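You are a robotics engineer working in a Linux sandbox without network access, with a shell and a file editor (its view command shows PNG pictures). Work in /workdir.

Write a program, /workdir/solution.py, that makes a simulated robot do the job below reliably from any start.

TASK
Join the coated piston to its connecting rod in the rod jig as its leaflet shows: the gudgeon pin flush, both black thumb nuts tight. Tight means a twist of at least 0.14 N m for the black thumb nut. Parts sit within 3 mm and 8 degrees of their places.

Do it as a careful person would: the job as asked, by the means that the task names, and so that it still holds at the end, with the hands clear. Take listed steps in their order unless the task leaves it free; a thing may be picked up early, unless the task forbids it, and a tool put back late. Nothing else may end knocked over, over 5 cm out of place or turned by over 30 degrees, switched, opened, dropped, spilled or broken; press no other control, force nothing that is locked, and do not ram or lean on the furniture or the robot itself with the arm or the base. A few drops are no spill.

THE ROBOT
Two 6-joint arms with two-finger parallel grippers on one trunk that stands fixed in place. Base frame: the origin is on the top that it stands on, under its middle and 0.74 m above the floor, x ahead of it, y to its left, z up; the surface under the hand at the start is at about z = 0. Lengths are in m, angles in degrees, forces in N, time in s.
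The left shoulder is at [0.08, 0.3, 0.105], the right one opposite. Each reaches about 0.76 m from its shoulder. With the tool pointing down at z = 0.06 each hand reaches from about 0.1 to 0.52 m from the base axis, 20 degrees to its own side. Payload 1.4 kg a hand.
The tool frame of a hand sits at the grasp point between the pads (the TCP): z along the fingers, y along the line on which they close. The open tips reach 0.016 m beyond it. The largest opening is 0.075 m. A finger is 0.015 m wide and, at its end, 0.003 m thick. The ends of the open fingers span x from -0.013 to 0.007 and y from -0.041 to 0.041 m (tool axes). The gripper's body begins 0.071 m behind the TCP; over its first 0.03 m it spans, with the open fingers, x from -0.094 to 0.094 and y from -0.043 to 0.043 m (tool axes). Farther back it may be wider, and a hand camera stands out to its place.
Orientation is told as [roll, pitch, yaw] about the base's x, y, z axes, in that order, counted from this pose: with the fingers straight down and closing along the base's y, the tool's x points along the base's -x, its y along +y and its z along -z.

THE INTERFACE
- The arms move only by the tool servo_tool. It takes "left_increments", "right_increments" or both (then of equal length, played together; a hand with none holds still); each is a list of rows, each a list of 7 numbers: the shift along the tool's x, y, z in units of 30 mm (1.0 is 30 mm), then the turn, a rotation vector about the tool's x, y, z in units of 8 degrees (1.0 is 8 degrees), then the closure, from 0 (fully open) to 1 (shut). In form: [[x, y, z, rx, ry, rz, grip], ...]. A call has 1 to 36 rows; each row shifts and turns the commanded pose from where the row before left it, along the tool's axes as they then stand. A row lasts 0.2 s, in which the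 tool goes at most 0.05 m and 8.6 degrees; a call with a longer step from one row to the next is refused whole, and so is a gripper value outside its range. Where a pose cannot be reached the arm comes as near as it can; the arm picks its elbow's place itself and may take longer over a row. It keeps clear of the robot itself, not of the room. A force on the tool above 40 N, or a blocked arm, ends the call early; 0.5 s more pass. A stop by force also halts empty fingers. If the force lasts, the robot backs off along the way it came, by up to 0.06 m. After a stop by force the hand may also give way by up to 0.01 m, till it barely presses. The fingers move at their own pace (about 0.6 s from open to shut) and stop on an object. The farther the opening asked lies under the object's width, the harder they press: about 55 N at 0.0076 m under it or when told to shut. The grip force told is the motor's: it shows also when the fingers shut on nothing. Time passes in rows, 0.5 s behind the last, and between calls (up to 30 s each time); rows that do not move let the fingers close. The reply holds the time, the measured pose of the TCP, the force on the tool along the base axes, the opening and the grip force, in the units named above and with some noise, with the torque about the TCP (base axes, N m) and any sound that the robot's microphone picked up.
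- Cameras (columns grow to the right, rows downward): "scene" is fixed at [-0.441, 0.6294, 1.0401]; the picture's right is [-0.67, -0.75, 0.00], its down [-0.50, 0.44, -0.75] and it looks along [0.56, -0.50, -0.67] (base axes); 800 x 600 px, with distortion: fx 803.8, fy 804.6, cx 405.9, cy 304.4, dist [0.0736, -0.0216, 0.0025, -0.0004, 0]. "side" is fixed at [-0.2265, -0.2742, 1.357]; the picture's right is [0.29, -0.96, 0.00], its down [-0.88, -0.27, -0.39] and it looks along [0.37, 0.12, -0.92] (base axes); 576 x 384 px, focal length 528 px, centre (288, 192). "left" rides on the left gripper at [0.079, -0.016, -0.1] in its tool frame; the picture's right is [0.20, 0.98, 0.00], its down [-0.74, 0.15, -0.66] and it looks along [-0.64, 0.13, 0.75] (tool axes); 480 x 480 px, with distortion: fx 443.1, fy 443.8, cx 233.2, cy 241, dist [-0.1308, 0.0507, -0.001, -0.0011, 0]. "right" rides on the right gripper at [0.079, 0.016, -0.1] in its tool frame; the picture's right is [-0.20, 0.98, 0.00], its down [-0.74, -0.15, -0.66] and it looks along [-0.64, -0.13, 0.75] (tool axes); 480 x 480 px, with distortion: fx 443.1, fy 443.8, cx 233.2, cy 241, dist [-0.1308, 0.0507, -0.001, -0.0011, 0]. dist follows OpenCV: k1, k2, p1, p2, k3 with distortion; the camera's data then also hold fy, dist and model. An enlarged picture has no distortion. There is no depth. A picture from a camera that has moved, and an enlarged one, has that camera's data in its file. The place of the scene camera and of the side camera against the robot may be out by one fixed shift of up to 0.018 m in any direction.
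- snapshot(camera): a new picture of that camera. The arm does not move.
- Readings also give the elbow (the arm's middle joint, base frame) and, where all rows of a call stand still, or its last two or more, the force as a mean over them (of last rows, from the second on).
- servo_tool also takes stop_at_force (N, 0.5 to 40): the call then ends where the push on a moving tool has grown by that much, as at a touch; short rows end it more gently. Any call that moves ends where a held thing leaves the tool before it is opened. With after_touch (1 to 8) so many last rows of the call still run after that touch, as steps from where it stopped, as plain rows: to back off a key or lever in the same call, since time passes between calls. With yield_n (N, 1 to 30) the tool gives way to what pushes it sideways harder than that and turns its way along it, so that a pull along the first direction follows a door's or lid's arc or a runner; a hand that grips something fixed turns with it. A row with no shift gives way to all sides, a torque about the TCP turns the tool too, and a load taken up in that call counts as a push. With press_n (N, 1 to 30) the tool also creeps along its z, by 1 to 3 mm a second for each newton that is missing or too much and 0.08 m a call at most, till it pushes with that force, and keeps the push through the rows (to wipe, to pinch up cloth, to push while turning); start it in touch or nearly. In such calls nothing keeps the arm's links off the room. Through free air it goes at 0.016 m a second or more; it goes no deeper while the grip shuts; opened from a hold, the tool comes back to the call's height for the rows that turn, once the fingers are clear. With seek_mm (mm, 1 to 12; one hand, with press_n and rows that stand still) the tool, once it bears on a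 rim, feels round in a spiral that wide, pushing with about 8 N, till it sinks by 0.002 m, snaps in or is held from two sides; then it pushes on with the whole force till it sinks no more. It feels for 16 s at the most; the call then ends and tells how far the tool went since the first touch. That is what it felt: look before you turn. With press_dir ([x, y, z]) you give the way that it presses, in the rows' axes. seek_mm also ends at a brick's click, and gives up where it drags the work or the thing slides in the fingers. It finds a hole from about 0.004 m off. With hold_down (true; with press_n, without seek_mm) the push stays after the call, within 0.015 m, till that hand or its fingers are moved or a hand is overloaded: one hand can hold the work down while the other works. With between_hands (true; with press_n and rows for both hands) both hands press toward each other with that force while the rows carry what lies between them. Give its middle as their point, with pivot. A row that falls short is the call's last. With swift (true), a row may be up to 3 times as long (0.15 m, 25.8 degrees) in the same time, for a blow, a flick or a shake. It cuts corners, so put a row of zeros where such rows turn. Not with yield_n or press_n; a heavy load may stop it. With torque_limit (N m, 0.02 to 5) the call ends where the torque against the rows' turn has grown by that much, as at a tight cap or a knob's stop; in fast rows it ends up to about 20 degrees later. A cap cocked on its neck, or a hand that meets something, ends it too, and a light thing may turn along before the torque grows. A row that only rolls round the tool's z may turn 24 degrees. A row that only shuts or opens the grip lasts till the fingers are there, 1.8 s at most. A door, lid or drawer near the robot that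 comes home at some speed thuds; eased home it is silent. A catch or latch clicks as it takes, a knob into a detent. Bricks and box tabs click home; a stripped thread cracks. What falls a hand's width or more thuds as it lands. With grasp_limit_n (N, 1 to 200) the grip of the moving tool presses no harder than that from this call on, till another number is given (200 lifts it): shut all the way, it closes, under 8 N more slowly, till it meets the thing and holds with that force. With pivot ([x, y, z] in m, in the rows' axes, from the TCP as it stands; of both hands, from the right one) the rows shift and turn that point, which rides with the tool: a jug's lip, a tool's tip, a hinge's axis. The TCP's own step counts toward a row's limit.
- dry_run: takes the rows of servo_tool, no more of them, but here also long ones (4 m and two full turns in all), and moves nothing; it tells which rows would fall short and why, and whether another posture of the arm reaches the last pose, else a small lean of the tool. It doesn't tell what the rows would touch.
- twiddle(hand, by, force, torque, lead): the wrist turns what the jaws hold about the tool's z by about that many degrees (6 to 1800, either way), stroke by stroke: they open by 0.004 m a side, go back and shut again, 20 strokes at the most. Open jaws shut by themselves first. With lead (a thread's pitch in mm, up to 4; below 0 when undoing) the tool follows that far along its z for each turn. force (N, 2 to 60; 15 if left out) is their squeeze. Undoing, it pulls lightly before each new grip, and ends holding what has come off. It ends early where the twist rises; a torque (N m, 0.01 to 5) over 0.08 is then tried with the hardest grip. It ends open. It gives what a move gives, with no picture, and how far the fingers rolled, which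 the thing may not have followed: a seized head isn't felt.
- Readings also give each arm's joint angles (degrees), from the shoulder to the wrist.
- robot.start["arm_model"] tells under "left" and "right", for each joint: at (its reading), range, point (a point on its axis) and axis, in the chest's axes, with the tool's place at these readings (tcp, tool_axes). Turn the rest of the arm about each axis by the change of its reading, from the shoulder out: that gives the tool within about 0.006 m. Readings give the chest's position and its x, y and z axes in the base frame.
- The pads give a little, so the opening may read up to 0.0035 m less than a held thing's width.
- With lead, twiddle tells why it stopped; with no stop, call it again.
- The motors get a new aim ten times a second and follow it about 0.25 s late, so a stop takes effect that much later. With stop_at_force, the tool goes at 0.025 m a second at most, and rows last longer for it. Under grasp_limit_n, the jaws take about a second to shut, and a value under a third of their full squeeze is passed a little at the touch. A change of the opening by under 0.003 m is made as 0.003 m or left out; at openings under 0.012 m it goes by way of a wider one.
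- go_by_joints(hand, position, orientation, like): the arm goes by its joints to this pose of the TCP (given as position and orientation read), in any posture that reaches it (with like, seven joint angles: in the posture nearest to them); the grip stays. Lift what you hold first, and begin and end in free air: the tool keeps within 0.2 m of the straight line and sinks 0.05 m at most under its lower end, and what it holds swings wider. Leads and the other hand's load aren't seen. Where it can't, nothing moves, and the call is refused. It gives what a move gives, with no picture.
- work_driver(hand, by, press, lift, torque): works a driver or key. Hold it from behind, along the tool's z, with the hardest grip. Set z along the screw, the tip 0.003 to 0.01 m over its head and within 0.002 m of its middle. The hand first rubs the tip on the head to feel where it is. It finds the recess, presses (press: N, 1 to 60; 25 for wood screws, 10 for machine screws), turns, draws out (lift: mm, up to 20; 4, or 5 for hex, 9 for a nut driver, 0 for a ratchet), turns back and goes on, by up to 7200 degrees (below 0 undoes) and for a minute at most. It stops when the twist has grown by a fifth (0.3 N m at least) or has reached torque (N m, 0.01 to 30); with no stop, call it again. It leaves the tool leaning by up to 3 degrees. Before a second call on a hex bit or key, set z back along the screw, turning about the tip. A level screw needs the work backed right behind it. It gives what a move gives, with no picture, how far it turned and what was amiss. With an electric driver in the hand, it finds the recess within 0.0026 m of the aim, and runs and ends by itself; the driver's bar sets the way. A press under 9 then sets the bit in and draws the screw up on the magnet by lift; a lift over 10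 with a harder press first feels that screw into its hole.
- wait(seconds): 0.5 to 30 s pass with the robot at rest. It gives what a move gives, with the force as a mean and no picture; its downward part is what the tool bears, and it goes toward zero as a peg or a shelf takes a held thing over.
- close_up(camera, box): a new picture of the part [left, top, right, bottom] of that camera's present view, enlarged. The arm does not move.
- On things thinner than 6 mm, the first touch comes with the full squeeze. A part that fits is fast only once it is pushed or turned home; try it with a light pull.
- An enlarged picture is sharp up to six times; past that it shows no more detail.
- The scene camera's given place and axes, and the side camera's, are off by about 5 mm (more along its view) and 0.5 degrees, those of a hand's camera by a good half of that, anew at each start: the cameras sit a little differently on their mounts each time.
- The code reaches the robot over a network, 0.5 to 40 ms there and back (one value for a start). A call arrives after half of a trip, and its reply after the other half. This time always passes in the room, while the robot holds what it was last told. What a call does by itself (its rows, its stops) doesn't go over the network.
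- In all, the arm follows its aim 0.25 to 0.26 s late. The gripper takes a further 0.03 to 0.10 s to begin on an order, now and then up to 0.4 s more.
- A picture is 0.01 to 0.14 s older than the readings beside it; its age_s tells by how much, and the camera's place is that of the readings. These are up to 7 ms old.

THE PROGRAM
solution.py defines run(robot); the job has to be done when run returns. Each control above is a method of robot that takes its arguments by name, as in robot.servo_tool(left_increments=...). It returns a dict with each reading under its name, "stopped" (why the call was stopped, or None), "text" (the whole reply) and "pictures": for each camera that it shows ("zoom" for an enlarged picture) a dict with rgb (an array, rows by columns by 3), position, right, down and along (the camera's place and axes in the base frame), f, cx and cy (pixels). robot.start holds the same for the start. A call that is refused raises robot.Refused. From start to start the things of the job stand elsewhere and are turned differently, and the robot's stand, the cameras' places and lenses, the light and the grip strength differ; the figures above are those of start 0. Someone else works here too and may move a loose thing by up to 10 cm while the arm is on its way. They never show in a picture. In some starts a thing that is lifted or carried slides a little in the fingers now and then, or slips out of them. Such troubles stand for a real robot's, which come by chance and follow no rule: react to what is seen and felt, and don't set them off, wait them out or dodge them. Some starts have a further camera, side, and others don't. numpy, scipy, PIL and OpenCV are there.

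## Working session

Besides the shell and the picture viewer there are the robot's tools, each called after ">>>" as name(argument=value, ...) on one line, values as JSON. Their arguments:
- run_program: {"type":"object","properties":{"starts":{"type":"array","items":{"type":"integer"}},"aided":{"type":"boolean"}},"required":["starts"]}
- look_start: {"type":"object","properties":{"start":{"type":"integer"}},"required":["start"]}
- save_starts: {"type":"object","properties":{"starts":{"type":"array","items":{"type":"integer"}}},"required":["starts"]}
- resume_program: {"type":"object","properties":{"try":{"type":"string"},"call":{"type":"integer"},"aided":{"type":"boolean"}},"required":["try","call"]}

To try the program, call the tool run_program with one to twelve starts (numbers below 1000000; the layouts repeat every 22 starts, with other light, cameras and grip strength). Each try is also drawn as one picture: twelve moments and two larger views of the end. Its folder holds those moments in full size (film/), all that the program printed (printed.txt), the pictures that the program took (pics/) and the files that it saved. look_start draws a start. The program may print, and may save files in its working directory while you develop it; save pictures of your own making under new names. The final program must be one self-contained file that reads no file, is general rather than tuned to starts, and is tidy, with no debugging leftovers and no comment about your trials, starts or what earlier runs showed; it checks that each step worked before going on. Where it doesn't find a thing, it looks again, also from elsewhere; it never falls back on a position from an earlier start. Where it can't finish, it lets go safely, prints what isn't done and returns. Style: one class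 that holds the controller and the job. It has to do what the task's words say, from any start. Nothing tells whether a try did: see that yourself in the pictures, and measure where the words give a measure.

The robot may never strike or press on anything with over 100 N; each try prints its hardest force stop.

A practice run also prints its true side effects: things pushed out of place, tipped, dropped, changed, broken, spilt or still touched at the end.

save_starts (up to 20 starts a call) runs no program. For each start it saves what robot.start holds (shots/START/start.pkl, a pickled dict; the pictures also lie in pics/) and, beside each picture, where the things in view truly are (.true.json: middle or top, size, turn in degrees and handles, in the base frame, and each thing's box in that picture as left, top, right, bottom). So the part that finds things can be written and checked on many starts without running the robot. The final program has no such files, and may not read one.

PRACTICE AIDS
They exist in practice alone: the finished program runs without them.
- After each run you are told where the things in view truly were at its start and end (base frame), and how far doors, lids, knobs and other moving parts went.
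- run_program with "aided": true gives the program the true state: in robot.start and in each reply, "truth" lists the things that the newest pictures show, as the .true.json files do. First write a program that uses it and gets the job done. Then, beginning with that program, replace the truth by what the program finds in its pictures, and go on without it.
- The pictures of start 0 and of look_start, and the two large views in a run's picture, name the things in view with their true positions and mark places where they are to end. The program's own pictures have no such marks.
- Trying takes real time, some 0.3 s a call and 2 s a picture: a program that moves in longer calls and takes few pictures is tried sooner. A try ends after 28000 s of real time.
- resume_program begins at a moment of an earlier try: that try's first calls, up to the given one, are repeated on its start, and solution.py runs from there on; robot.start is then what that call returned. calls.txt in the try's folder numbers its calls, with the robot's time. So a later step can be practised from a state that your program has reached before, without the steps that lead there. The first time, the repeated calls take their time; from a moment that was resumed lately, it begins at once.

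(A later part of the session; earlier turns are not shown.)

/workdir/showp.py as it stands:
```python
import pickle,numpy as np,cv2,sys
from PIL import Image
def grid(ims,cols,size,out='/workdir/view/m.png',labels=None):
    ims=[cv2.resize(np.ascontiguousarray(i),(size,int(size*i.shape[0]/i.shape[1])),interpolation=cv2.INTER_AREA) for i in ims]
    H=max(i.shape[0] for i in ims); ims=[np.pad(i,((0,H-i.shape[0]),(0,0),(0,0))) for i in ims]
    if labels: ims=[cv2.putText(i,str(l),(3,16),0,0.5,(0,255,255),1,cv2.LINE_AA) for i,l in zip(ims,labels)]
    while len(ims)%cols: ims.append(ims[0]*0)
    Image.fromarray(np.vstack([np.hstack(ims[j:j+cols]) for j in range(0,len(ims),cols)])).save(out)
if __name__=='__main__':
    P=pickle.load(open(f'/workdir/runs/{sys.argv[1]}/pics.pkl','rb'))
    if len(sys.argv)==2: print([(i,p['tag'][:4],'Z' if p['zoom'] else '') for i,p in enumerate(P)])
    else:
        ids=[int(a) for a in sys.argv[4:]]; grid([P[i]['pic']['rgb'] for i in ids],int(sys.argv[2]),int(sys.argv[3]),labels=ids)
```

```bash
cd /workdir && cat src/g_look.py devtail.py
```

```text
    # ------------------------------------------------------------ looking

    def find_mount(self, hand):
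        """Where a hand's camera truly sits on the tool, from how it sees the fingers."""
        view, tool = make_view(self.robot.start['pictures'][hand]), read_tool(self.robot.start, hand)
        *fingers, palm = hand_bodies(tool, self.arms[hand].opening)
        fits = [fit([view], fingers, [palm], view.pose, spread([3, 3, 5], 0.12), (22, 14, 8, 5, 3, 3),
                    view.pose @ frame((0, 0, depth)) @ inverse(view.pose), 4) for depth in (-0.004, 0, 0.004)]
        return inverse(max(fits, key=lambda each: each.score).move @ tool) @ view.pose

    def picture(self, camera, around=None, size=None):
        """A view from a camera, whole or enlarged to a size round a point."""
        self.loosen()
        if around is None:
            view = make_view(self.robot.snapshot(camera=camera)['pictures'][camera])
            self.wood.setdefault(camera, wood_hue(view))
            self.lenses[camera] = Record(camera=camera, given=view.pose, focal=view.focal, centre=view.centre, size=view.size)
        else:
            whole = self.lenses[camera]
            self.place_view(whole)
            half = np.clip(size * pixels_per_metre(whole, around) / 2, whole.size[0] / 12, whole.size[1] / 2 - 1)
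            middle = np.clip(project(whole, around), half, whole.size - 1 - half)
            box = np.r_[middle - half, middle + half].round().astype(int).tolist()
            view = make_view(self.robot.close_up(camera=camera, box=box)['pictures']['zoom'])
        view.camera, view.given = camera, view.pose
        self.place_view(view)
        return view

    def place_view(self, view):
        """Gives a new view its camera's true pose, as far as it is known, and what of the robot may hide things."""
        view.screens = self.trunk() + [(shape, pose) for hand in HANDS for shape, pose in self.bodies(hand)
                                       if shape is not CAMERA_BODY.get(view.camera)]
        if view.camera in HANDS:
            view.pose = self.tool(view.camera) @ self.arms[view.camera].mount
        else:
            view.pose = view.given @ self.fixed_cameras[view.camera].fix

    # ------------------------------------------------------------ one Kalman filter for the arms, cameras and parts

    def allot(self, spreads):
        """Makes room in the covariance for some further errors."""
        start = len(self.doubt)
        self.doubt = block_diag(self.doubt, np.diag(np.square(spreads)))
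        return slice(start, len(self.doubt))

    def tool_effects(self, hand, point):
        """How a point of a hand moves and turns for each of the errors."""
        arm, effects = self.arms[hand], np.zeros((6, len(self.doubt)))
        joints = joint_effects(arm.base, self.joints(hand), point)
        effects[:, arm.slot] = np.c_[joints, joints, np.eye(6, 3), np.zeros((6, 6))]
        return effects

    def camera_effects(self, view, point):
        if view.camera in HANDS:
            effects = self.tool_effects(view.camera, point)
            effects[:, self.arms[view.camera].slot][:, MOUNT] = twist_effects(self.tool(view.camera), point)
        else:
            effects = np.zeros((6, len(self.doubt)))
            effects[:, self.fixed_cameras[view.camera].slot] = twist_effects(view.pose, point)
        return effects

    def thing_effects(self, thing, point):
        effects = np.zeros((6, len(self.doubt)))
        for hand, arm in self.arms.items():
            if arm.load is thing:
                effects = self.tool_effects(hand, point)
        effects[:, thing.slot] = twist_effects(thing.pose, point)
        return effects

    def loosen(self):
        """Forgets what was learnt about the joints' play, as far as they have moved since."""
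        for arm in self.arms.values():
            moved = np.abs(arm.read - arm.sighted)
            if moved.max() > 0.1 * DEG:
                kept, fresh = np.ones(len(self.doubt)), np.zeros(len(self.doubt))
                kept[arm.slot][PLAY] = np.exp(-(moved + 0.3 * moved.max()) / (6 * DEG) - 0.02)
                fresh[arm.slot] = (1 - kept[arm.slot] ** 2) * ARM_DOUBT ** 2
                self.doubt = self.doubt * np.outer(kept, kept) + np.diag(fresh)
                arm.errors = arm.errors * kept[arm.slot]
                arm.sighted = arm.read
        self.note(self.readings)

    def unsettle(self, part, millimetres, degrees, axes=None, anew=False):
        """Allows for a part having moved by about so much, along and about some axes through its middle."""
        middle = carry(part.pose, part.shape.middle)
        moves = np.linalg.solve(twist_effects(part.pose, middle), twist_effects(frame(middle, axes), middle))
        moves = moves * spread(millimetres, degrees)
        if anew:
            self.doubt[part.slot] = self.doubt[:, part.slot] = 0
        self.doubt[part.slot, part.slot] += moves @ moves.T

    def correct(self, change):
        for part in self.parts:
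            if part.pose is not None:
                part.pose = part.pose @ twist_pose(change[part.slot])
        for camera in self.fixed_cameras.values():
            camera.fix = camera.fix @ twist_pose(change[camera.slot])
        for hand, arm in self.arms.items():
            arm.errors = arm.errors + change[arm.slot]
            arm.base = frame(arm.errors[SHIFT]) @ ARM_BASE[hand]
            arm.mount = twist_pose(arm.errors[MOUNT]) @ arm.given_mount
            if arm.load:
                arm.hold = arm.hold @ twist_pose(change[arm.load.slot])
        self.note(self.readings)

    def sight(self, view, thing):
        """Fits a thing to a view and learns from it; tells whether it was there, or None if it could not show."""
        middle, screens = carry(thing.pose, thing.shape.middle), self.things(thing)
        scale = pixels_per_metre(view, middle)
        if len(visible_edges(view, [(thing.shape, thing.pose)], screens, 4)[0]) < max(25, 0.25 * min(scale * thing.shape.radius, 200)):
            return None
        effects = self.thing_effects(thing, middle) - self.camera_effects(view, middle)
        floor = fit_floor(view.pose[:3, 3], middle, thing.shape.radius)
        prior = effects @ self.doubt @ effects.T + floor
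        result = locate(view, thing.shape, thing.pose, screens, prior, self.rng)
        if result.score < LEAST_SCORE:
            return False
        seen, unexplained = inverse(view.pose) @ result.move @ thing.pose, np.zeros(6)
        for _ in range(3):
            share = np.linalg.solve(prior, gap_at(middle, thing.pose, view.pose @ seen) - unexplained)
            unexplained += floor @ share
            self.correct(self.doubt @ effects.T @ share)
            self.place_view(view)
        gain = self.doubt @ effects.T @ np.linalg.inv(prior)
        self.doubt = self.doubt - gain @ (prior - result.covariance) @ gain.T
        return True

    def look(self, camera, things, point, size):
        """Enlarges what lies round a point and sights the jig and some things in it; tells how that went for each."""
        view = self.picture(camera, point, size)
        self.sight(view, self.jig)
        return [self.sight(view, thing) for thing in things]

    # ------------------------------------------------------------ finding the jig and what stands round it

    def jig_in(self, view):
        """The pose of the jig in a view from afar, or None."""
        bench = silhouette(view, [(mesh(block(150, 480, -400, 150, 0, 100)), np.eye(4))]) & ~silhouette(view, view.screens)
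        green = colour_maps(view, self.wood[view.camera])['green']
        poses = [frame(spot * [1, 1, 0]) @ turned(EZ, yaw)
                 for spot in blob_spots(view, green * bench, 0.05, 0.055, 4) for yaw in range(-30, 31, 10)]
        fits = search(view, JIG, poses, [], FLAT, 0.05)
        if not fits or fits[0].score < LEAST_SCORE or fits[0].count < 120:
            return None
        return frame(ray_at_height(view, project(view, fits[0].pose[:3, 3]), 0)) @ turned(EZ, rotation_vector(fits[0].pose)[2] / DEG)

    def find_jig(self):
        for swing in (0, 35, -35):
            for hand, side in zip(HANDS, (1, -1)):
                self.travel(hand, PARKED + [side * swing * DEG, 0, 0, 0, 0, 0])
            for camera in [*self.fixed_cameras, *HANDS]:
                view = self.picture(camera)
                self.jig.pose = self.jig_in(view)
                if self.jig.pose is not None:
                    self.room.update(furniture=(FURNITURE, self.jig.pose), leaflet=(LEAFLET_ZONE, self.jig.pose))
                    return view
        raise Trouble('the jig was not found')

    def find_leaflet(self, view):
        """Narrows the zone that the arms keep out of down to the leaflet itself, if the view shows it."""
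        poses = [self.jig.pose @ frame((0.2, y, 0)) @ turned(EZ, yaw) for y in (-0.1, 0, 0.1) for yaw in range(-8, 9, 2)]
        white = colour_maps(view, self.wood[view.camera])['white']
        covered = silhouette(view, view.screens, 4)
        fits = search(view, LEAFLET, poses, [], FLAT * [1, 1, 0.1, 0.2, 0.2, 1], 0.06, 6)
        matches = [colour_match(view, white, LEAFLET, each.pose, covered) for each in fits]
        scores = [each.score * np.sqrt(shown) * (inside - around) for each, (shown, inside, around) in zip(fits, matches)]
        best = fits[np.argmax(scores)]
        if max(scores) > 0.25 and abs(best.pose[2, 3]) < 0.015:
            self.room['leaflet'] = (LEAFLET, lowered(view, LEAFLET, best.pose))

    def find_tray(self, view):
        usual = self.jig.pose @ frame((-0.082, -0.205, 0))
        if 'tray' not in self.room and len(visible_edges(view, [(TRAY, usual)], [], 4)[0]) > 150:
            best = search(view, TRAY, [usual @ turned(EZ, yaw) for yaw in range(-6, 7, 3)], [], FLAT, 0.04)[0]
            if best.score > 0.5:
                self.room['tray'] = (TRAY, lowered(view, TRAY, best.pose))

    def park(self, hand):
        return self.travel(hand, PARKED)

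    def calibrating_views(self, hand, count=5):
        """Looks at the jig from postures as unlike each other as may be, view by view."""
        options = self.viewpoints(hand, carry(self.jig.pose, JIG.middle), (0.24, 0.4), (35, 90), 5000)
        tried, good = [], 0
        while good < count and len(tried) < 3 * count and len(options):
            if good:
                choice = np.argmax(np.linalg.norm(options[:, None] - tried, axis=2).min(1))
            else:
                choice = np.argmin(np.linalg.norm(options - np.median(options, axis=0), axis=1))
            tried.append(options[choice])
            options = np.delete(options, choice, axis=0)
            if self.travel(hand, tried[-1]):
                view = self.picture(hand)
                if self.sight(view, self.jig):
                    good += 1
                    if good > 1:
                        yield view
        if good < 3:
            raise Trouble('the %s hand could not see the jig' % hand)

    def cells_shown(self, view, cells, screens):
        """Tells for each spot of the table whether a view shows it, and all round it, sharply enough."""
        points = (cells[:, None] + [[0.03, 0, 0.01], [-0.03, 0, 0.01], [0, 0.03, 0.01], [0, -0.03, 0.01]]).reshape(-1, 3)
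        seen = carry(inverse(view.pose), points)
        spots = pixels(view, seen)
        shown = ((spots > 0) & (spots < view.size)).all(1) & (np.linalg.norm(seen, axis=1) < 0.5)
        shown &= unit(view.pose[:3, 3] - points)[:, 2] > 0.6
        shown[shown] = ~hidden(view, seen[shown], front_triangles(view, screens + [(POSTS, self.jig.pose)]))
        return shown.reshape(-1, 4).all(1)

    def scanning_views(self, hand, cells):
        """Takes views from above, one by one, till the hand has seen what it can of some spots of the table."""
        arm = self.arms[hand]
        options = np.concatenate([self.viewpoints(hand, cell, (0.25, 0.42), (50, 90), 300)[:10]
                                  for cell in cells[::len(cells) // 25 + 1]] + [np.zeros((0, 6))])
        lens, shown = Record(**vars(self.lenses[hand])), np.zeros((len(options), len(cells)), bool)
        for k, tool in enumerate(forward(arm.base, options)):
            lens.pose = tool @ arm.mount
            shown[k] = self.cells_shown(lens, cells, hand_bodies(tool, arm.opening))
        while shown.any():
            choice = np.argmax(shown.sum(1))
            shown[choice] = False
            if self.travel(hand, options[choice]):
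                view = self.picture(hand)
                self.sight(view, self.jig)
                shown &= ~self.cells_shown(view, cells, view.screens)
                yield view

    def table_cells(self):
        cells = carry(self.jig.pose, [(x, y, 0) for x in np.arange(-0.23, 0.2, 0.035) for y in np.arange(-0.32, 0.32, 0.035)])
        for centre in (ARM_BASE['left'], ARM_BASE['right'], np.eye(4)):
            cells = cells[np.linalg.norm(cells - centre[:3, 3], axis=1) > 0.1]
        return cells[cells[:, 0] > 0.06]
import pickle,time,os,sys,traceback,io,glob,json
np.set_printoptions(precision=2,suppress=True,linewidth=180)
ALLMESH=[MAST,PALM,FINGERS[-1],FINGERS[1],*LINKS,*CAMERA_BODY.values(),JIG,*SHAPES.values(),POSTS,BASE_PLATE,LEAFLET,TRAY,FURNITURE,LEAFLET_ZONE,WORK_AREA]
MESHID={id(m):i for i,m in enumerate(ALLMESH)}
class PK(pickle.Pickler):
    def persistent_id(s,o): return MESHID.get(id(o))
class UK(pickle.Unpickler):
    def persistent_load(s,i): return ALLMESH[i]
class Proxy:
    def __init__(s,r,n=0): s.r=r; s.n=n; s.start=r.start; s.Refused=r.Refused; s.log=[]
    def __getattr__(s,k):
        f=getattr(s.r,k)
        def g(*a,**kw):
            s.n+=1; return f(*a,**kw)
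        return g
LOG=None
def log(*a):
    global LOG
    if LOG is None: LOG=open('log.txt','w',buffering=1)
    print(*a,file=LOG)
def fmt(t): return '['+' '.join('%5.2f'%x for x in t[:3]*1e3)+' |'+' '.join('%5.2f'%x for x in t[3:]/DEG)+']'
class Dev(PistonJob):
    npic=0; step=None; pulses=[]; keep=True
    def picture(s,camera,around=None,size=None):
        s.flush(); v=super().picture(camera,around,size); Dev.npic+=1; v.n=Dev.npic; s.last=v; v.drawn=[]; return v
    def flush(s):
        v=getattr(s,'last',None)
        if v is None or not Dev.keep: return
        d=dict(png=cv2.imencode('.jpg',v.rgb,[1,97])[1],**{k:getattr(v,k) for k in('focal','centre','size','pose','camera','screens','drawn','n')},things=s.things() if s.jig.pose is not None else [])
        os.makedirs('v',exist_ok=True); PK(open('v/%03d.pkl'%v.n,'wb')).dump(d); s.last=None
    def sight(s,view,thing):
        before=inverse(view.pose)@thing.pose; LAST.clear(); r=super().sight(view,thing)
        if r is not None:
            f=LAST[-1]; view.drawn.append((thing.kind,r,f.score,thing.shape,inverse(view.pose)@thing.pose if r else inverse(view.pose)@f.move@thing.pose))
            s.marks=getattr(s,'marks','')+' %s%s %.2f/%d %.1f'%('' if r else '!',thing.kind,f.score,f.count,np.linalg.norm(f.twist*FINE_WEIGHTS)*1e3)
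        return r
    def look_at(s,camera,part,others=()):
        s.marks=''; r=super().look_at(camera,part,others); t=''
        if s.step is not None and np.linalg.norm(part.pose[:3,3]-s.seat(s.step)[:3,3])<.12 and (part.pose[2,3]>.011):
            S=s.seat(s.step); t=fmt(pose_twist(inverse(S@inverse(s.step.place)@frame(s.step.place[:3,3]))@part.pose@inverse(frame(axes=s.step.place[:3,:3]))))
        log('  #%d %s'%(Dev.npic,camera[0]),t,s.marks); return r
    def settle(s,hand,goal,point,tol,*o):
        n=s.robot.n; a=gap_at(point,s.tool(hand),goal); r=super().settle(hand,goal,point,tol,*o)
        log('  settle',r,s.robot.n-n,'%.1f ->'%(np.linalg.norm(a*FINE_WEIGHTS)*1e3),fmt(gap_at(point,s.tool(hand),goal)),'F',s.readings[hand+'_force']); return r
    def play(s,hand,aims,**o):
        arm=s.arms[hand]; b=arm.read; c=arm.command; br=arm.breaks.copy(); r=super().play(hand,aims,**o)
        Dev.pulses.append((hand,b,c,np.array(aims[-4:]),len(aims),arm.read,br,s.readings[hand+'_joint angles'],arm.load and arm.load.kind,s.readings[hand+'_force'],s.readings[hand+'_moment'])); return r
    def set_grip(s,hand,o,**k):
        super().set_grip(hand,o,**k); log('  grip',hand,'%.1f -> %.1f'%(o*1e3,s.arms[hand].opening*1e3),s.readings[hand+'_grasp_force'])
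    def plan(s,part,step,*a):
        t=time.process_time(); p=super().plan(part,step,*a)
        if p: log('plan',step.name,p.hand,'%.1f'%p.rating,'tilts',[int(angle_between((T@g)[:3,2],-EZ)) for T,g in zip((part.pose,s.seat(step)),p.tools)],'tcp',p.tools[1][:3,3]*1e3,'z',p.tools[1][:3,2],'x',p.tools[1][:3,0],'%.1fs'%(time.process_time()-t))
        else: log('plan',step.name,None)
        return p
    def save(s,name):
        s.flush(); d={k:v for k,v in vars(s).items() if k not in('robot','readings','last')}
        PK(open('ck_%s.pkl'%name.replace(' ','_'),'wb')).dump(dict(job=d,n=s.robot.n,npic=Dev.npic)); log('CHECKPOINT',name,'call',s.robot.n,'t',s.readings['time_s'],'cpu %.0f'%time.process_time())
    @classmethod
    def load(c,robot,path):
        d=UK(open(path,'rb')).load(); s=c.__new__(c); vars(s).update(d['job']); s.robot=Proxy(robot,d['n']); Dev.npic=d['npic']
        for a in s.arms.values():
            if not hasattr(a,'sag'): a.sag=np.zeros(6); a.sides=np.zeros(6); a.breaks=np.array([BREAKS,BREAKS])
        s.note(robot.start); return s
LAST=[]; _locate=locate
def locate(*a):
    r=_locate(*a); LAST.append(r); return r
def guarded(f):
    def run(robot):
        box=[]
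        try: f(robot,box)
        except Exception: log(traceback.format_exc()); print(traceback.format_exc()[-600:])
        if box: box[0].flush()
        pickle.dump(Dev.pulses,open('pulses.pkl','wb')); print('cpu %.0f'%time.process_time())
    return run
```

```bash
cd /workdir && cat src/h_parts.py && grep -n "^def \|^[A-Z_]* =" src/a_geom.py src/b_models.py src/c_vision.py src/c_find.py | cut -c1-170 && cat off.py
```

```text
    # ------------------------------------------------------------ finding the parts

    def prepare(self, view):
        """Adds to a view its colours, and marks the pixels that show known things."""
        view.screens = view.screens + [(POSTS, self.jig.pose)] + self.things(self.jig)
        view.colours = colour_maps(view, self.wood[view.camera])
        view.known = silhouette(view, view.screens + [self.room['furniture']], 3)
        if self.room['leaflet'][0] is LEAFLET:
            view.known |= silhouette(view, [self.room['leaflet']], 3)
        plate = silhouette(view, [(JIG, self.jig.pose)], 2) & ~view.known
        if plate.any():
            lines, scale = np.zeros(plate.shape, np.uint8), pixels_per_metre(view, self.jig.pose[:3, 3])
            for spot in project(view, visible_edges(view, [(JIG, self.jig.pose)], [], 2)[0]):
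                cv2.circle(lines, spot.round().astype(int), int(2 * MM * scale) + 1, 1, -1)
            differs = standing_out(view, scale) * (lines == 0)
            for colour in ('grey', 'black', 'white'):
                view.colours[colour][plate] *= differs[plate]
        for likeness in view.colours.values():
            likeness *= ~view.known

    def floors(self, shape, pose):
        """The heights that a part can rest on where it is: the table's, and the plate's or the tray's if it is over them."""
        floors = [0.0]
        for (support, place), height in (((JIG, self.jig.pose), PLATE), (self.room.get('tray', (TRAY, None)), TRAY_HEIGHT)):
            if place is not None:
                over = np.abs(carry(inverse(place) @ pose, shape.points)[:, :2]) < support.points[:, :2].max(0) + 3 * MM
                floors += [height * MM] * int(over.all(1).any())
        return floors

    def found(self, part, view, pose):
        """Takes a fitted pose for a loose part, slid along the line of sight onto what it rests on."""
        floors, lowest = self.floors(part.shape, pose), carry(pose, part.shape.points)[:, 2].min()
        part.pose = lowered(view, part.shape, pose, min(floors, key=lambda floor: abs(floor - lowest)))
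        self.unsettle(part, [4, 4, 0.7 if len(floors) == 1 else 3], [4, 4, 5], anew=True)

    def missing(self):
        return [part for part in self.parts if part.pose is None]

    def candidates(self, view, kind, rests):
        """Fits of a kind of part at those spots of the work area where a view shows its colour."""
        shape, fits = SHAPES[kind], []
        likeness = view.colours[KINDS[kind].colour] * silhouette(view, [(WORK_AREA, self.jig.pose)])
        for spot in blob_spots(view, likeness, shape.radius, shape.radius / 2, 5):
            fits.append(part_fit(view, kind, lying_poses(kind, rests, spot), 0.7 * shape.radius, 2))
        return sorted((each for each in fits if each.shown > 0.6 and each.score > 0.3 and each.merit > 0.22),
                      key=lambda each: -each.merit)

    def identify(self, camera, part, rests, pose):
        """Enlarges a supposed part; tells whether it is that one."""
        middle = carry(pose, part.shape.middle)
        view = self.picture(camera, middle, 2 * part.shape.radius + 0.03)
        self.prepare(view)
        best = part_fit(view, part.kind, [pose] + lying_poses(part.kind, rests, middle), 0.012, 4)
        if best.score < LEAST_SCORE or best.shown < 0.7 or best.colour < 0.3:
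            return False
        for kind in {other.kind for other in self.missing() if other.shape.radius > part.shape.radius}:
            rival = part_fit(view, kind, lying_poses(kind, KINDS[kind].rests, middle), 0.025, 3)
            if rival.score > LEAST_SCORE and rival.colour > 0.3 and rival.merit > 0.8 * best.merit:
                if np.linalg.norm(carry(rival.pose, SHAPES[kind].middle) - middle) < 0.6 * SHAPES[kind].radius:
                    return False
        self.found(part, view, best.pose)
        return True

    def examine(self, view, thorough=False):
        """Finds those missing parts that a new view shows."""
        self.find_tray(view)
        self.prepare(view)
        for part in self.missing():
            rests = KINDS[part.kind].rests + KINDS[part.kind].rare * thorough
            if any(self.identify(view.camera, part, rests, each.pose) for each in self.candidates(view, part.kind, rests)[:2]):
                self.place_view(view)
                self.prepare(view)

    def scan(self, hand, cells, thorough):
        """Looks for the missing parts at some spots of the table; gives the spots that were not seen."""
        if self.missing() and len(cells):
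            for view in self.scanning_views(hand, cells):
                cells = cells[~self.cells_shown(view, cells, view.screens)]
                self.examine(view, thorough)
                if not self.missing():
                    break
        return cells

    def survey(self):
        """Finds the jig, learns both arms' errors from it and finds the parts."""
        self.find_leaflet(self.find_jig())
        self.room['unseen'] = (WORK_AREA, self.jig.pose)
        cells = self.table_cells()
        for hand in HANDS:
            for view in self.calibrating_views(hand):
                cells = cells[~self.cells_shown(view, cells, view.screens)]
                self.examine(view)
            near = cells[:, 1] > (0.05 if hand == 'left' else -1)
            cells = np.r_[cells[~near], self.scan(hand, cells[near], False)]
            self.park(hand)
        self.recover()
        del self.room['unseen']

    def recover(self):
        """Looks all over the table for the missing parts, in any turn that they can lie in."""
        cells = self.table_cells()
        for hand in HANDS[::-1]:
            if self.missing():
                cells = self.scan(hand, cells, True)
                self.park(hand)
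src/a_geom.py:13:MM = 1e-3
src/a_geom.py:14:DEG = np.pi / 180
src/a_geom.py:16:DOWN = np.diag([-1.0, 1.0, -1.0])
src/a_geom.py:21:def rotation(vector):
src/a_geom.py:25:def rotation_vector(matrix):
src/a_geom.py:29:def frame(position=(0, 0, 0), axes=None):
src/a_geom.py:37:def turned(axis, degrees):
src/a_geom.py:41:def inverse(pose):
src/a_geom.py:45:def carry(pose, points):
src/a_geom.py:51:def twist_pose(twist):
src/a_geom.py:55:def pose_twist(pose):
src/a_geom.py:59:def spread(millimetres, degrees):
src/a_geom.py:63:def twist_effects(pose, point):
src/a_geom.py:69:def gap_at(point, pose, goal):
src/a_geom.py:74:def axes_along(z):
src/a_geom.py:79:def unit(vectors):
src/a_geom.py:83:def angle_between(a, b):
src/a_geom.py:89:def triangulate(polygon):
src/a_geom.py:109:def sweep(sections, outline=None):
src/a_geom.py:122:def prism(outline, start, end, axis='y'):
src/a_geom.py:128:def block(x0, x1, y0, y1, z0, z1):
src/a_geom.py:132:def lathe(profile, axis='z', at=(0, 0, 0), arc=None, sides=32):
src/a_geom.py:141:def tube(inner, outer, start, end, **where):
src/a_geom.py:145:def hull(points):
src/a_geom.py:154:def mesh(*solids):
src/a_geom.py:177:def surface_points(shape, spacing):
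src/b_models.py:4:FINGER = [(15.3, -6.4, 4.2, 0.0, 3.0, 3.0), (2.3, -20.1, 4.9, 0.5, 3.9, 4.9), (-12.9, -32.3, 5.6, 1.1, 5.5, 6.9),
src/b_models.py:9:def finger(side):
src/b_models.py:15:FINGERS = {side: finger(side) for side in (-1, 1)}
src/b_models.py:16:PALM = mesh(block(-94, 6, -42, 42, -84, -64), block(-94, -40, -25, 25, -102, -84))
src/b_models.py:17:CAMERA_BODY = {hand: mesh(block(68, 101, side * 16 - 15, side * 16 + 15, -122, -89), block(-15, 70, -12, 12, -130, -108))
src/b_models.py:19:LINKS = [mesh(tube(0, 42, 0, 70, sides=12), block(-25, 55, -45, 45, 70, 140)),
src/b_models.py:26:def hand_bodies(tool, opening):
src/b_models.py:30:def arm_bodies(hand, base, joints, opening):
src/b_models.py:35:MAST = mesh(tube(0, 52, 0, 65, sides=16), tube(0, 40, 65, 130, sides=12),
src/b_models.py:37:BASE_PLATE = mesh(block(-37, 37, -100, 100, 0, 5))
src/b_models.py:38:LINK_POINTS = {k: surface_points(LINKS[k], 30 * MM) for k in (1, 2, 3, 4)}
src/b_models.py:42:def cloud(shape, spacing):
src/b_models.py:48:def body_points(bodies, spacing):
src/b_models.py:54:def distance_field(points, limit):
src/c_vision.py:5:EDGE_CONTRAST = 0.025
src/c_vision.py:6:PIXEL_NOISE = 2.0
src/c_vision.py:7:LEAST_SCORE = 0.45
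src/c_vision.py:10:def make_view(picture):
src/c_vision.py:26:def pixels(view, camera_points):
src/c_vision.py:30:def project(view, points):
src/c_vision.py:34:def ray_at_height(view, pixel, height):
src/c_vision.py:39:def front_triangles(view, bodies):
src/c_vision.py:50:def hidden(view, camera_points, triangles, margin=0.5 * MM):
src/c_vision.py:62:def edge_samples(view, shape, pose, spacing, triangles):
src/c_vision.py:85:def visible_edges(view, bodies, screens, spacing):
src/c_vision.py:96:def edge_pixels(view, points, along):
src/c_vision.py:102:def edge_strength(across, along):
src/c_vision.py:108:def nearby_edges(view, spots, normals, reach):
src/c_vision.py:127:def match_edges(offsets, strengths, moved, width):
src/c_vision.py:135:def edge_jacobian(view, pivot, points, normals):
src/c_vision.py:143:def fit(views, bodies, screens, pivot, slack, reaches=(12, 6, 3), start=np.eye(4), spacing=5):
src/c_vision.py:175:def responses(view, shrink):
src/c_vision.py:190:def best_shift(view, bodies, screens, reach, shrink=2):
src/c_vision.py:206:def sideways(view, point, shift):
src/c_find.py:5:def ramp(values, low, high):
src/c_find.py:9:def hues(view):
src/c_find.py:15:def wood_hue(view):
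src/c_find.py:23:def colour_maps(view, wood):
src/c_find.py:34:def silhouette(view, bodies, grow=0):
src/c_find.py:42:def widened(mask, grow):
src/c_find.py:48:def pixels_per_metre(view, point):
src/c_find.py:52:def blob_spots(view, likeness, size, height, count):
src/c_find.py:67:def search(view, shape, poses, screens, slack, reach, keep=3):
src/c_find.py:85:def fit_floor(eye, point, radius):
src/c_find.py:92:def imagined_view(eye, point, size):
src/c_find.py:98:def blur(view, bodies, screens, point):
src/c_find.py:106:def locate(view, shape, pose, screens, prior, rng):
src/c_find.py:120:def colour_match(view, likeness, shape, pose, known):
src/c_find.py:131:def lying_poses(kind, rests, spot):
src/c_find.py:140:def lowered(view, shape, pose, floor=0.0):
src/c_find.py:146:def part_fit(view, kind, poses, reach, keep):
src/c_find.py:156:def standing_out(view, scale):
# offline access to a checkpoint: from off import *; j=ck(14,0,'survey')
import sys; sys.path.insert(0,'/workdir')
from solution import *
from showp import grid
import solution
solution.LOG=sys.stdout
def rundir(run,start): return glob.glob('/workdir/runs/%03d_start%d*'%(run,start))[0] if not glob.glob('/workdir/runs/%03d_start%d'%(run,start)) else '/workdir/runs/%03d_start%d'%(run,start)
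def ck(run,start,name):
    d=UK(open(rundir(run,start)+'/ck_%s.pkl'%name,'rb')).load(); s=Dev.__new__(Dev); vars(s).update(d['job']); return s
def getview(run,start,n):
    d=UK(open(rundir(run,start)+'/v/%03d.pkl'%n,'rb')).load(); v=Record(**d); v.rgb=cv2.imdecode(d['png'],1); v.tones=cv2.GaussianBlur(np.log(v.rgb.astype(np.float32)+25),(0,0),.8); v.responses={}; return v
def draw(v,plain=False,spacing=7):
    img=v.rgb.copy()
    if not plain:
        B=[(sh,v.pose@T) for k,r,s,sh,T in v.drawn]
        for (k,r,s,sh,T),b in zip(v.drawn,B):
            P,A=visible_edges(v,[b],[x for x in v.things if not(x[0] is sh and np.linalg.norm(x[1][:3,3]-b[1][:3,3])<.01 and angle_between(x[1][:3,2],b[1][:3,2])<90)],spacing)
            for u,w in project(v,P): cv2.circle(img,(int(u*16),int(w*16)),12,(0,255,0) if r else (255,0,0),-1,cv2.LINE_AA,4)
    return img
if __name__=='__main__':
    a=sys.argv; plain='-p' in a; a=[x for x in a if x!='-p']; run,cols,size=map(int,a[1:4]); ims=[];lab=[]
    for x in a[4:]:
        st,ns=x.split(':')
        for n in ns.split(','): ims.append(draw(getview(run,int(st),int(n)),plain)); lab.append('%s:%s'%(st,n))
    grid(ims,cols,size,labels=lab)
```

```bash
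cd /workdir && cat runs/021_start0/log.txt | cut -c1-200 | tail -60; ls runs | tail -12
```

```text
  #83 l [-6.64  8.45 38.37 | 2.30  3.15 -3.04]  rod 0.66/555 1.9
  settle False 20 15.2 -> [ 3.71 -3.96  9.83 |-1.17 -2.44  0.44] F [0.8, -0.8, -1.3]
  #84 r [-3.43  3.07 49.48 | 1.35  2.22 -0.68]  jig 0.64/585 0.4 cup 0.68/60 0.7 !piston 0.29/226 4.9 rod 0.54/480 2.2
  #85 l [-3.26  3.07 49.29 | 1.25  2.28 -0.69]  rod 0.65/557 0.5
  settle False 20 10.7 -> [ 3.00 -2.25  3.90 |-0.70 -1.29  0.82] F [1.9, -1.4, -1.7]
  #86 r [-2.56  2.61 56.56 | 0.78  1.08 -1.13]  jig 0.64/554 0.4 cup 0.67/60 0.8 !piston 0.31/235 4.3 rod 0.56/483 1.0
  #87 l [-2.71  2.53 56.59 | 0.70  1.15 -1.07]  rod 0.67/560 0.5
  settle True 3 10.4 -> [-0.69 -0.55 -0.58 | 0.04 -0.75  0.23] F [1.7, -1.6, -1.5]
  #88 r [ 1.27  0.80 60.78 | 0.01  0.66 -0.34]  jig 0.64/518 0.1 cup 0.69/63 0.7 !piston 0.32/246 5.5 rod 0.57/475 1.5
  #89 l [ 1.21  0.74 60.79 |-0.06  0.68 -0.28]  rod 0.66/555 0.4
  #90 r [-0.20  5.81 24.57 | 1.49  1.33  0.41]  jig 0.64/648 0.1 cup 0.69/62 0.7 !piston 0.28/212 3.7 rod 0.50/408 3.9
  #91 l [-0.51  5.69 24.78 | 1.45  1.33  0.53]  !jig 0.32/222 3.0 rod 0.66/554 0.5
  settle False 20 2.9 -> [-1.32 -0.41  0.54 | 0.33 -0.35 -0.05] F [0.3, 0.3, -2.6]
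  #92 r [ 1.97 -0.31 25.96 |-0.52  0.17  0.11]  jig 0.63/651 0.1 cup 0.66/66 1.4 !piston 0.28/212 0.8 !rod 0.40/407 5.3
  #93 l [ 3.65  2.50 25.75 | 0.96  0.31  0.18]  jig 0.51/224 2.0 rod 0.61/570 2.0
  settle False 20 4.5 -> [-0.15  0.11 -0.08 | 0.21 -0.19  0.64] F [-1.2, 1.8, -1.0]
  #94 r [ 0.23 -0.62 26.09 |-0.32  0.10 -0.63]  jig 0.62/644 0.1 cup 0.67/62 0.3 !piston 0.29/203 1.2 !rod 0.43/416 5.0
  #95 l [-3.36 -0.13 26.27 | 1.32  0.10 -1.28]  jig 0.64/160 4.0 rod 0.64/565 2.0
  settle False 20 3.9 -> [ 2.88  0.85 -1.04 | 0.02 -0.18  0.67] F [-1.4, 1.0, -1.9]
  #96 r [-2.20  4.02 23.74 | 1.52  0.56 -0.82]  jig 0.63/635 0.1 cup 0.65/50 4.6 !piston 0.28/211 2.8 rod 0.46/392 6.3
  #97 l [-2.39  4.07 23.99 | 1.66  0.50 -0.77]  !jig 0.43/227 2.0 rod 0.65/567 0.9
  settle False 20 2.8 -> [ 1.29  0.95  0.56 | 0.41 -0.28  0.20] F [-0.3, 1.4, -0.8]
  #98 r [-0.54 -1.65 25.85 |-0.59  0.15 -0.08]  jig 0.64/642 0.1 cup 0.66/58 4.3 !piston 0.28/214 3.8 !rod 0.39/407 5.8
  #99 l [-1.94 -1.03 26.81 | 0.70  0.17 -0.67]  jig 0.70/160 2.2 rod 0.60/579 2.4
  settle False 20 2.9 -> [ 0.26  1.32 -1.95 | 0.05 -0.15 -0.20] F [-1.7, 2.6, -0.6]
  #100 r [ 0.15 -1.40 27.31 |-0.10  0.13  0.29]  jig 0.63/635 1.0 cup 0.66/62 3.3 !piston 0.27/198 5.0 !rod 0.43/403 5.8
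  #101 l [-1.00  0.02 27.10 | 1.48  0.23 -0.05]  jig 0.70/171 1.2 rod 0.64/582 2.2
  settle False 20 2.5 -> [ 0.34  1.07 -2.12 |-0.00  0.15 -0.12] F [-2.7, 0.7, 0.3]
  settle False 8 3.0 -> [ 0.33  0.84 -2.69 |-0.04  0.05 -0.09] F [-3.1, 1.0, -1.3]
  #102 r [ 0.42 -0.77 27.65 |-0.04 -0.09  0.21]  jig 0.64/649 0.5 cup 0.65/55 3.7 !piston 0.27/212 1.1 !rod 0.41/396 6.6
  #103 l [ 0.32  0.29 27.22 | 0.44 -0.05  0.08]  jig 0.70/171 0.4 rod 0.60/583 2.0
  settle False 8 3.2 -> [-0.84  0.48 -3.26 | 0.07  0.21  0.03] F [-1.7, -0.1, -1.7]
  #104 r [ 0.21 -1.28 26.64 |-0.79 -0.16 -0.05]  jig 0.62/650 0.1 cup 0.64/61 2.1 !piston 0.27/214 3.9 !rod 0.44/397 6.1
  #105 l [ 0.16  0.63 27.43 | 0.60 -0.18 -0.28]  jig 0.70/169 0.6 rod 0.64/583 2.4
  settle False 20 15.9 -> [-0.04  4.25 -15.10 | 1.02 -0.01  0.59] F [-4.6, 4.4, 4.4]
  #106 r [ 0.19 -4.35 26.84 |-1.04  0.09 -0.50]  jig 0.64/658 1.0 cup 0.68/58 4.1 !piston 0.27/204 2.0 !rod 0.38/403 7.5
  #107 l [-0.04 -1.19 27.79 | 0.84  0.23 -0.99]  jig 0.74/185 0.5 rod 0.61/589 3.6
  settle False 20 16.3 -> [-4.51  5.59 -14.73 | 0.02 -0.86 -0.69] F [-0.9, 0.3, 5.2]
  #108 r [ 4.77 -5.79 26.16 |-0.02  0.89  0.82]  jig 0.61/646 0.2 cup 0.67/64 2.7 !piston 0.30/219 0.2 !rod 0.22/451 1.9
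  #109 l [ 5.11 -5.66 26.67 |-0.05  0.74  0.83]  jig 0.73/234 0.6 !rod 0.41/597 4.6
  settle False 20 17.0 -> [-7.79  4.83 -14.81 | 0.07 -0.43 -1.58] F [-0.9, -0.1, 5.9]
  #110 r [ 7.62 -5.16 26.28 |-0.07  0.44  1.61]  jig 0.62/639 0.1 cup 0.67/32 9.3 !piston 0.27/214 1.3 !rod 0.23/448 1.4
  #111 l [ 7.86  1.25 27.30 | 3.60  0.47  0.41]  jig 0.72/247 0.8 rod 0.55/595 6.4
  settle False 20 17.8 -> [-9.11  7.72 -12.54 |-2.40 -4.09 -2.31] F [0.8, -4.5, 11.0]
  #112 r [ 9.05 -8.04 23.42 | 2.51  4.10  2.44]  jig 0.58/631 0.2 cup 0.65/27 11.4 !piston 0.26/222 0.5 !rod 0.23/422 1.1
  #113 l [10.00 -8.09 24.68 | 2.41  3.77  2.42]  jig 0.66/289 1.6 !rod 0.21/588 3.5
  settle False 20 18.6 -> [-10.87  7.76 -13.05 |-2.24 -3.97 -2.58] F [-0.3, -5.1, 13.4]
  #114 r [10.52 -8.21 24.43 | 2.38  3.88  2.63]  jig 0.60/625 0.1 cup 0.67/33 11.5 !piston 0.27/213 2.2 !rod 0.19/419 0.8
  #115 l [10.39 -8.28 24.48 | 2.40  3.80  2.54]  jig 0.61/288 0.1 !rod 0.15/576 2.5
  settle False 20 18.8 -> [-11.16  7.78 -12.79 |-2.29 -3.81 -2.70] F [0.0, -2.7, 10.9]
  settle False 8 14.2 -> [-11.02  4.24 -4.54 |-2.57 -3.11 -2.90] F [1.2, -1.8, 5.9]
  #116 r [10.56 -4.72 25.45 | 2.68  3.08  2.93]  jig 0.60/632 0.1 cup 0.62/29 11.8 !piston 0.27/229 2.5 !rod 0.18/417 0.8
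  #117 l [10.31 -4.64 24.50 | 2.80  3.11  2.89]  jig 0.61/279 1.0 !rod 0.13/575 0.6
  settle False 8 12.1 -> [-10.37  3.72 -3.72 |-2.78 -3.07 -2.75] F [0.2, -0.6, 1.5]
  #118 r [10.21 -4.14 24.75 | 2.87  2.96  2.80]  jig 0.60/638 0.1 cup 0.54/27 9.8 !piston 0.26/220 0.8 !rod 0.16/412 0.8
  #119 l [10.08 -4.14 24.41 | 2.92  2.95  2.76]  jig 0.63/279 0.4 !rod 0.13/561 0.5
  grip left 67.6 -> 67.8 0.1
  #120 r [ 2.01  1.76  2.67 | 7.13  6.64  1.96]  jig 0.62/700 0.3 cup 0.70/61 3.4 !piston 0.31/224 0.3 !rod 0.18/332 2.2
  #121 l [ 2.01  1.76  2.67 | 7.13  6.64  1.96]  jig 0.64/473 1.6 !piston 0.28/139 2.4 !rod 0.03/512 1.2
CHECKPOINT rod call 716 t 889.1 cpu 15
013_start8
014_start0
014_start1
014_start3
014_start4
015_start0
016_start0
017_start0
018_start0
019_start0
020_start0
021_start0
```

```bash
cd /workdir && python off.py 21 3 480 0:88,89,90,91,94,95 && cat src/c_vision.py | sed -n 60,209p && sed -n 85,120p src/c_find.py
```

```text
def edge_samples(view, shape, pose, spacing, triangles):
    """Points on the visible creases and outlines of a mesh (its own axes), with the edges' directions."""
    local = inverse(view.pose) @ pose
    points = carry(local, shape.points)
    facing = np.sum(shape.normals @ local[:3, :3].T * points[shape.faces[:, 0]], axis=1) < 0
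    one, other = facing[shape.sides].T
    edges = shape.edges[((one != other) | (shape.crease & one)) & (points[shape.edges, 2].min(1) > 0.02)]
    ends = pixels(view, points[edges])
    reach = np.cumsum(np.r_[0, np.linalg.norm(ends[:, 1] - ends[:, 0], axis=1)])
    marks = np.arange(spacing / 2, reach[-1], spacing)
    index = np.searchsorted(reach, marks) - 1
    share = ((marks - reach[index]) / (reach[index + 1] - reach[index]))[:, None]
    edges = edges[index]
    samples = shape.points[edges[:, 0]] * (1 - share) + shape.points[edges[:, 1]] * share
    seen = carry(local, samples)
    spots = pixels(view, seen)
    keep = ((spots > 3) & (spots < view.size - 4)).all(1)
    keep[keep] = ~hidden(view, seen[keep], triangles)
    edges = edges[keep]
    return Record(points=samples[keep], along=unit(shape.points[edges[:, 1]] - shape.points[edges[:, 0]]),
                  edges=edges, share=share[keep])


def visible_edges(view, bodies, screens, spacing):
    """Edge points and directions of some bodies in the room's axes; screens only hide them."""
    triangles = front_triangles(view, list(bodies) + list(screens) + view.screens)
    points, along = [], []
    for shape, pose in bodies:
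        samples = edge_samples(view, shape, pose, spacing, triangles)
        points.append(carry(pose, samples.points))
        along.append(samples.along @ pose[:3, :3].T)
    return np.concatenate(points), np.concatenate(along)


def edge_pixels(view, points, along):
    spots = project(view, points)
    tangents = unit(project(view, points + 1e-4 * along) - spots)
    return spots, tangents[:, ::-1] * [1, -1]


def edge_strength(across, along):
    """From 0 to 1: how clearly the tones change across a line and not along it."""
    power = np.maximum(across - 2 * along, 0)
    return power / (power + EDGE_CONTRAST ** 2)


def nearby_edges(view, spots, normals, reach):
    """Scans across each model edge; gives the offsets of the picture's edges there and their strengths."""
    steps = np.arange(-reach - 2, reach + 3, dtype=float)
    tangents = normals[:, ::-1] * [-1, 1]
    lines = []
    for side in (-1.5, 0, 1.5):
        where = (spots + side * tangents)[:, None] + steps[:, None] * normals[:, None]
        lines.append(cv2.remap(view.tones, where.astype(np.float32), None, cv2.INTER_LINEAR,
                               borderMode=cv2.BORDER_REPLICATE))
    mean = sum(lines) / 3
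    across = np.sum((mean[:, 2:] - mean[:, :-2]) ** 2, axis=2) / 4
    along = np.sum((lines[2] - lines[0])[:, 1:-1] ** 2, axis=2) / 9
    slope = np.sqrt(across)
    before, here, after = slope[:, :-2], slope[:, 1:-1], slope[:, 2:]
    peak = (here >= before) & (here > after)
    offsets = steps[2:-2] + 0.5 * (after - before) / np.maximum(2 * here - before - after, 1e-6) * peak
    return offsets, edge_strength(across, along)[:, 1:-1] * peak * (here / (here + 3 * EDGE_CONTRAST) + 1) / 2


def match_edges(offsets, strengths, moved, width):
    """Picks for each model edge the best edge of the picture near where it now lies."""
    closeness = strengths / (1 + ((offsets - moved[:, None]) / width) ** 2) ** 2
    best = np.argmax(closeness, axis=1)
    rows = np.arange(len(best))
    return offsets[rows, best] - moved, closeness[rows, best]


def edge_jacobian(view, pivot, points, normals):
    """How far edge points move across their edges, in pixels, for a twist in the pivot's axes."""
    seen = carry(inverse(view.pose), points)
    scaled = normals * view.focal / seen[:, 2:]
    pull = np.c_[scaled, -np.sum(scaled * seen[:, :2], axis=1) / seen[:, 2]] @ view.pose[:3, :3].T @ pivot[:3, :3]
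    return np.c_[pull, np.cross(carry(inverse(pivot), points), pull)]


def fit(views, bodies, screens, pivot, slack, reaches=(12, 6, 3), start=np.eye(4), spacing=5):
    """Moves bodies as one till their edges lie on the pictures' edges.

    The slack tells how far they may be from where they are given, as a twist in the pivot's axes.
    The result holds the move, the share of the edges that were found and the twist's covariance."""
    twist = pose_twist(inverse(pivot) @ start @ pivot)
    prior = np.diag(1 / np.square(slack)) if np.ndim(slack) == 1 else np.linalg.inv(slack)
    information, found = prior, np.zeros(0)
    for reach in reaches:
        move = pivot @ twist_pose(twist) @ inverse(pivot)
        scans = []
        for view in views:
            points, along = visible_edges(view, [(shape, move @ pose) for shape, pose in bodies], screens, spacing)
            if len(points):
                spots, normals = edge_pixels(view, points, along)
                scans.append((*nearby_edges(view, spots, normals, reach),
                              edge_jacobian(view, move @ pivot, points, normals)))
        if not scans:
            break
        offsets, strengths, jacobian = (np.concatenate(each) for each in zip(*scans))
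        step = np.zeros(6)
        for width in np.geomspace(reach * 0.7, max(reach * 0.3, 1.2), 5):
            gaps, weights = match_edges(offsets, strengths, jacobian @ step, width)
            weighted = jacobian.T * weights / max(PIXEL_NOISE, width) ** 2
            information = weighted @ jacobian + prior
            step += np.linalg.solve(information, weighted @ gaps - prior @ (twist + step))
        found = match_edges(offsets, strengths, jacobian @ step, 2.5)[1]
        twist = pose_twist(twist_pose(twist) @ twist_pose(step))
    return Record(move=pivot @ twist_pose(twist) @ inverse(pivot), twist=twist, count=len(found),
                  score=found.sum() / (len(found) + 5), covariance=np.linalg.inv(information))


def responses(view, shrink):
    """Edge strengths in eight directions, on a picture shrunk by a factor."""
    if shrink not in view.responses:
        tones = cv2.resize(view.tones, None, fx=1 / shrink, fy=1 / shrink, interpolation=cv2.INTER_AREA)
        dx, dy = (cv2.Sobel(tones, -1, *order, scale=1 / 8) for order in ((1, 0), (0, 1)))
        xx, xy, yy = (np.sum(each, axis=2) / shrink for each in (dx * dx, dx * dy, dy * dy))
        maps = []
        for angle in np.arange(8) * np.pi / 8:
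            across = xx * np.cos(angle) ** 2 + xy * np.sin(2 * angle) + yy * np.sin(angle) ** 2
            strength = edge_strength(across, xx + yy - across).astype(np.float32)
            maps.append(cv2.GaussianBlur(strength, (0, 0), 0.7))
        view.responses[shrink] = maps
    return view.responses[shrink]


def best_shift(view, bodies, screens, reach, shrink=2):
    """Slides the bodies' edges over the picture; gives the best shift in pixels and its score."""
    points, along = visible_edges(view, bodies, screens, 3 * shrink)
    if len(points) < 8:
        return np.zeros(2), 0.0
    spots, normals = edge_pixels(view, points, along)
    reach = int(reach / shrink) + 1
    maps = [np.pad(each, reach + 1) for each in responses(view, shrink)]
    directions = np.round(np.arctan2(normals[:, 1], normals[:, 0]) * 8 / np.pi).astype(int) % 8
    total = np.zeros((2 * reach + 1, 2 * reach + 1), np.float32)
    for (u, v), direction in zip(np.round((spots + 0.5) / shrink + 0.5).astype(int), directions):
        total += maps[direction][v:v + 2 * reach + 1, u:u + 2 * reach + 1]
    v, u = np.unravel_index(np.argmax(total), total.shape)
    return (np.array([u, v]) - reach) * shrink, total[v, u] / (len(points) + 5)


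def sideways(view, point, shift):
    """The move square to the line of sight that shifts a point by so many pixels."""
    depth = carry(inverse(view.pose), point)[2]
    return frame(view.pose[:3, :2] @ (shift / view.focal * depth))
def fit_floor(eye, point, radius):
    """The covariance that even the best fit of a thing is left with, as its mesh is not exact."""
    axes = block_diag(*[axes_along(point - eye)] * 2)
    depth = np.linalg.norm(point - eye) * (0.2 if radius >= JIG.radius else 0.6) * MM / radius
    return axes @ np.diag(np.square([0.08 * MM, 0.08 * MM, depth, *np.array([0.2, 0.2, 0.1]) * MM / radius])) @ axes.T


def imagined_view(eye, point, size):
    """The view that a camera would have of what lies round a point."""
    return Record(pose=frame(eye, axes_along(point - eye)), focal=np.full(2, 480 * np.linalg.norm(point - eye) / size),
                  centre=np.full(2, 240), size=np.full(2, 480), screens=[])


def blur(view, bodies, screens, point):
    """The covariance that a fit of some bodies to a view would be left with."""
    points, along = visible_edges(view, bodies, screens, 12)
    effects = edge_jacobian(view, frame(point), points, edge_pixels(view, points, along)[1])
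    radius = max(shape.radius for shape, _ in bodies)
    return np.linalg.inv(effects.T @ effects / 4 + np.diag(1 / LEANING ** 2)) + fit_floor(view.pose[:3, 3], point, radius)


def locate(view, shape, pose, screens, prior, rng):
    """Fits a shape whose pose has a covariance, starting from as many guesses as that calls for."""
    pivot = frame(carry(pose, shape.middle))
    scale, slack = pixels_per_metre(view, pivot[:3, 3]), np.sqrt(np.diag(prior))
    shift, turn = slack[:3].max(), np.linalg.norm(slack[3:]) * shape.radius
    starts = [np.eye(4)]
    if max(shift, turn) * scale > 3:
        twists = [np.zeros(6), *rng.multivariate_normal(np.zeros(6), prior, int(min(turn * scale, 40)))]
        poses = [pivot @ twist_pose(twist) @ inverse(pivot) @ pose for twist in twists]
        starts += [each.pose @ inverse(pose) for each in search(view, shape, poses, screens, 2 * slack, 3 * shift, 4)[:2]]
    fits = [fit([view], [(shape, pose)], screens, pivot, prior, (7, 4, 3), start, 4) for start in starts]
    return max(fits, key=lambda each: each.score - 0.002 * each.twist @ np.linalg.solve(prior, each.twist))


def colour_match(view, likeness, shape, pose, known):
```

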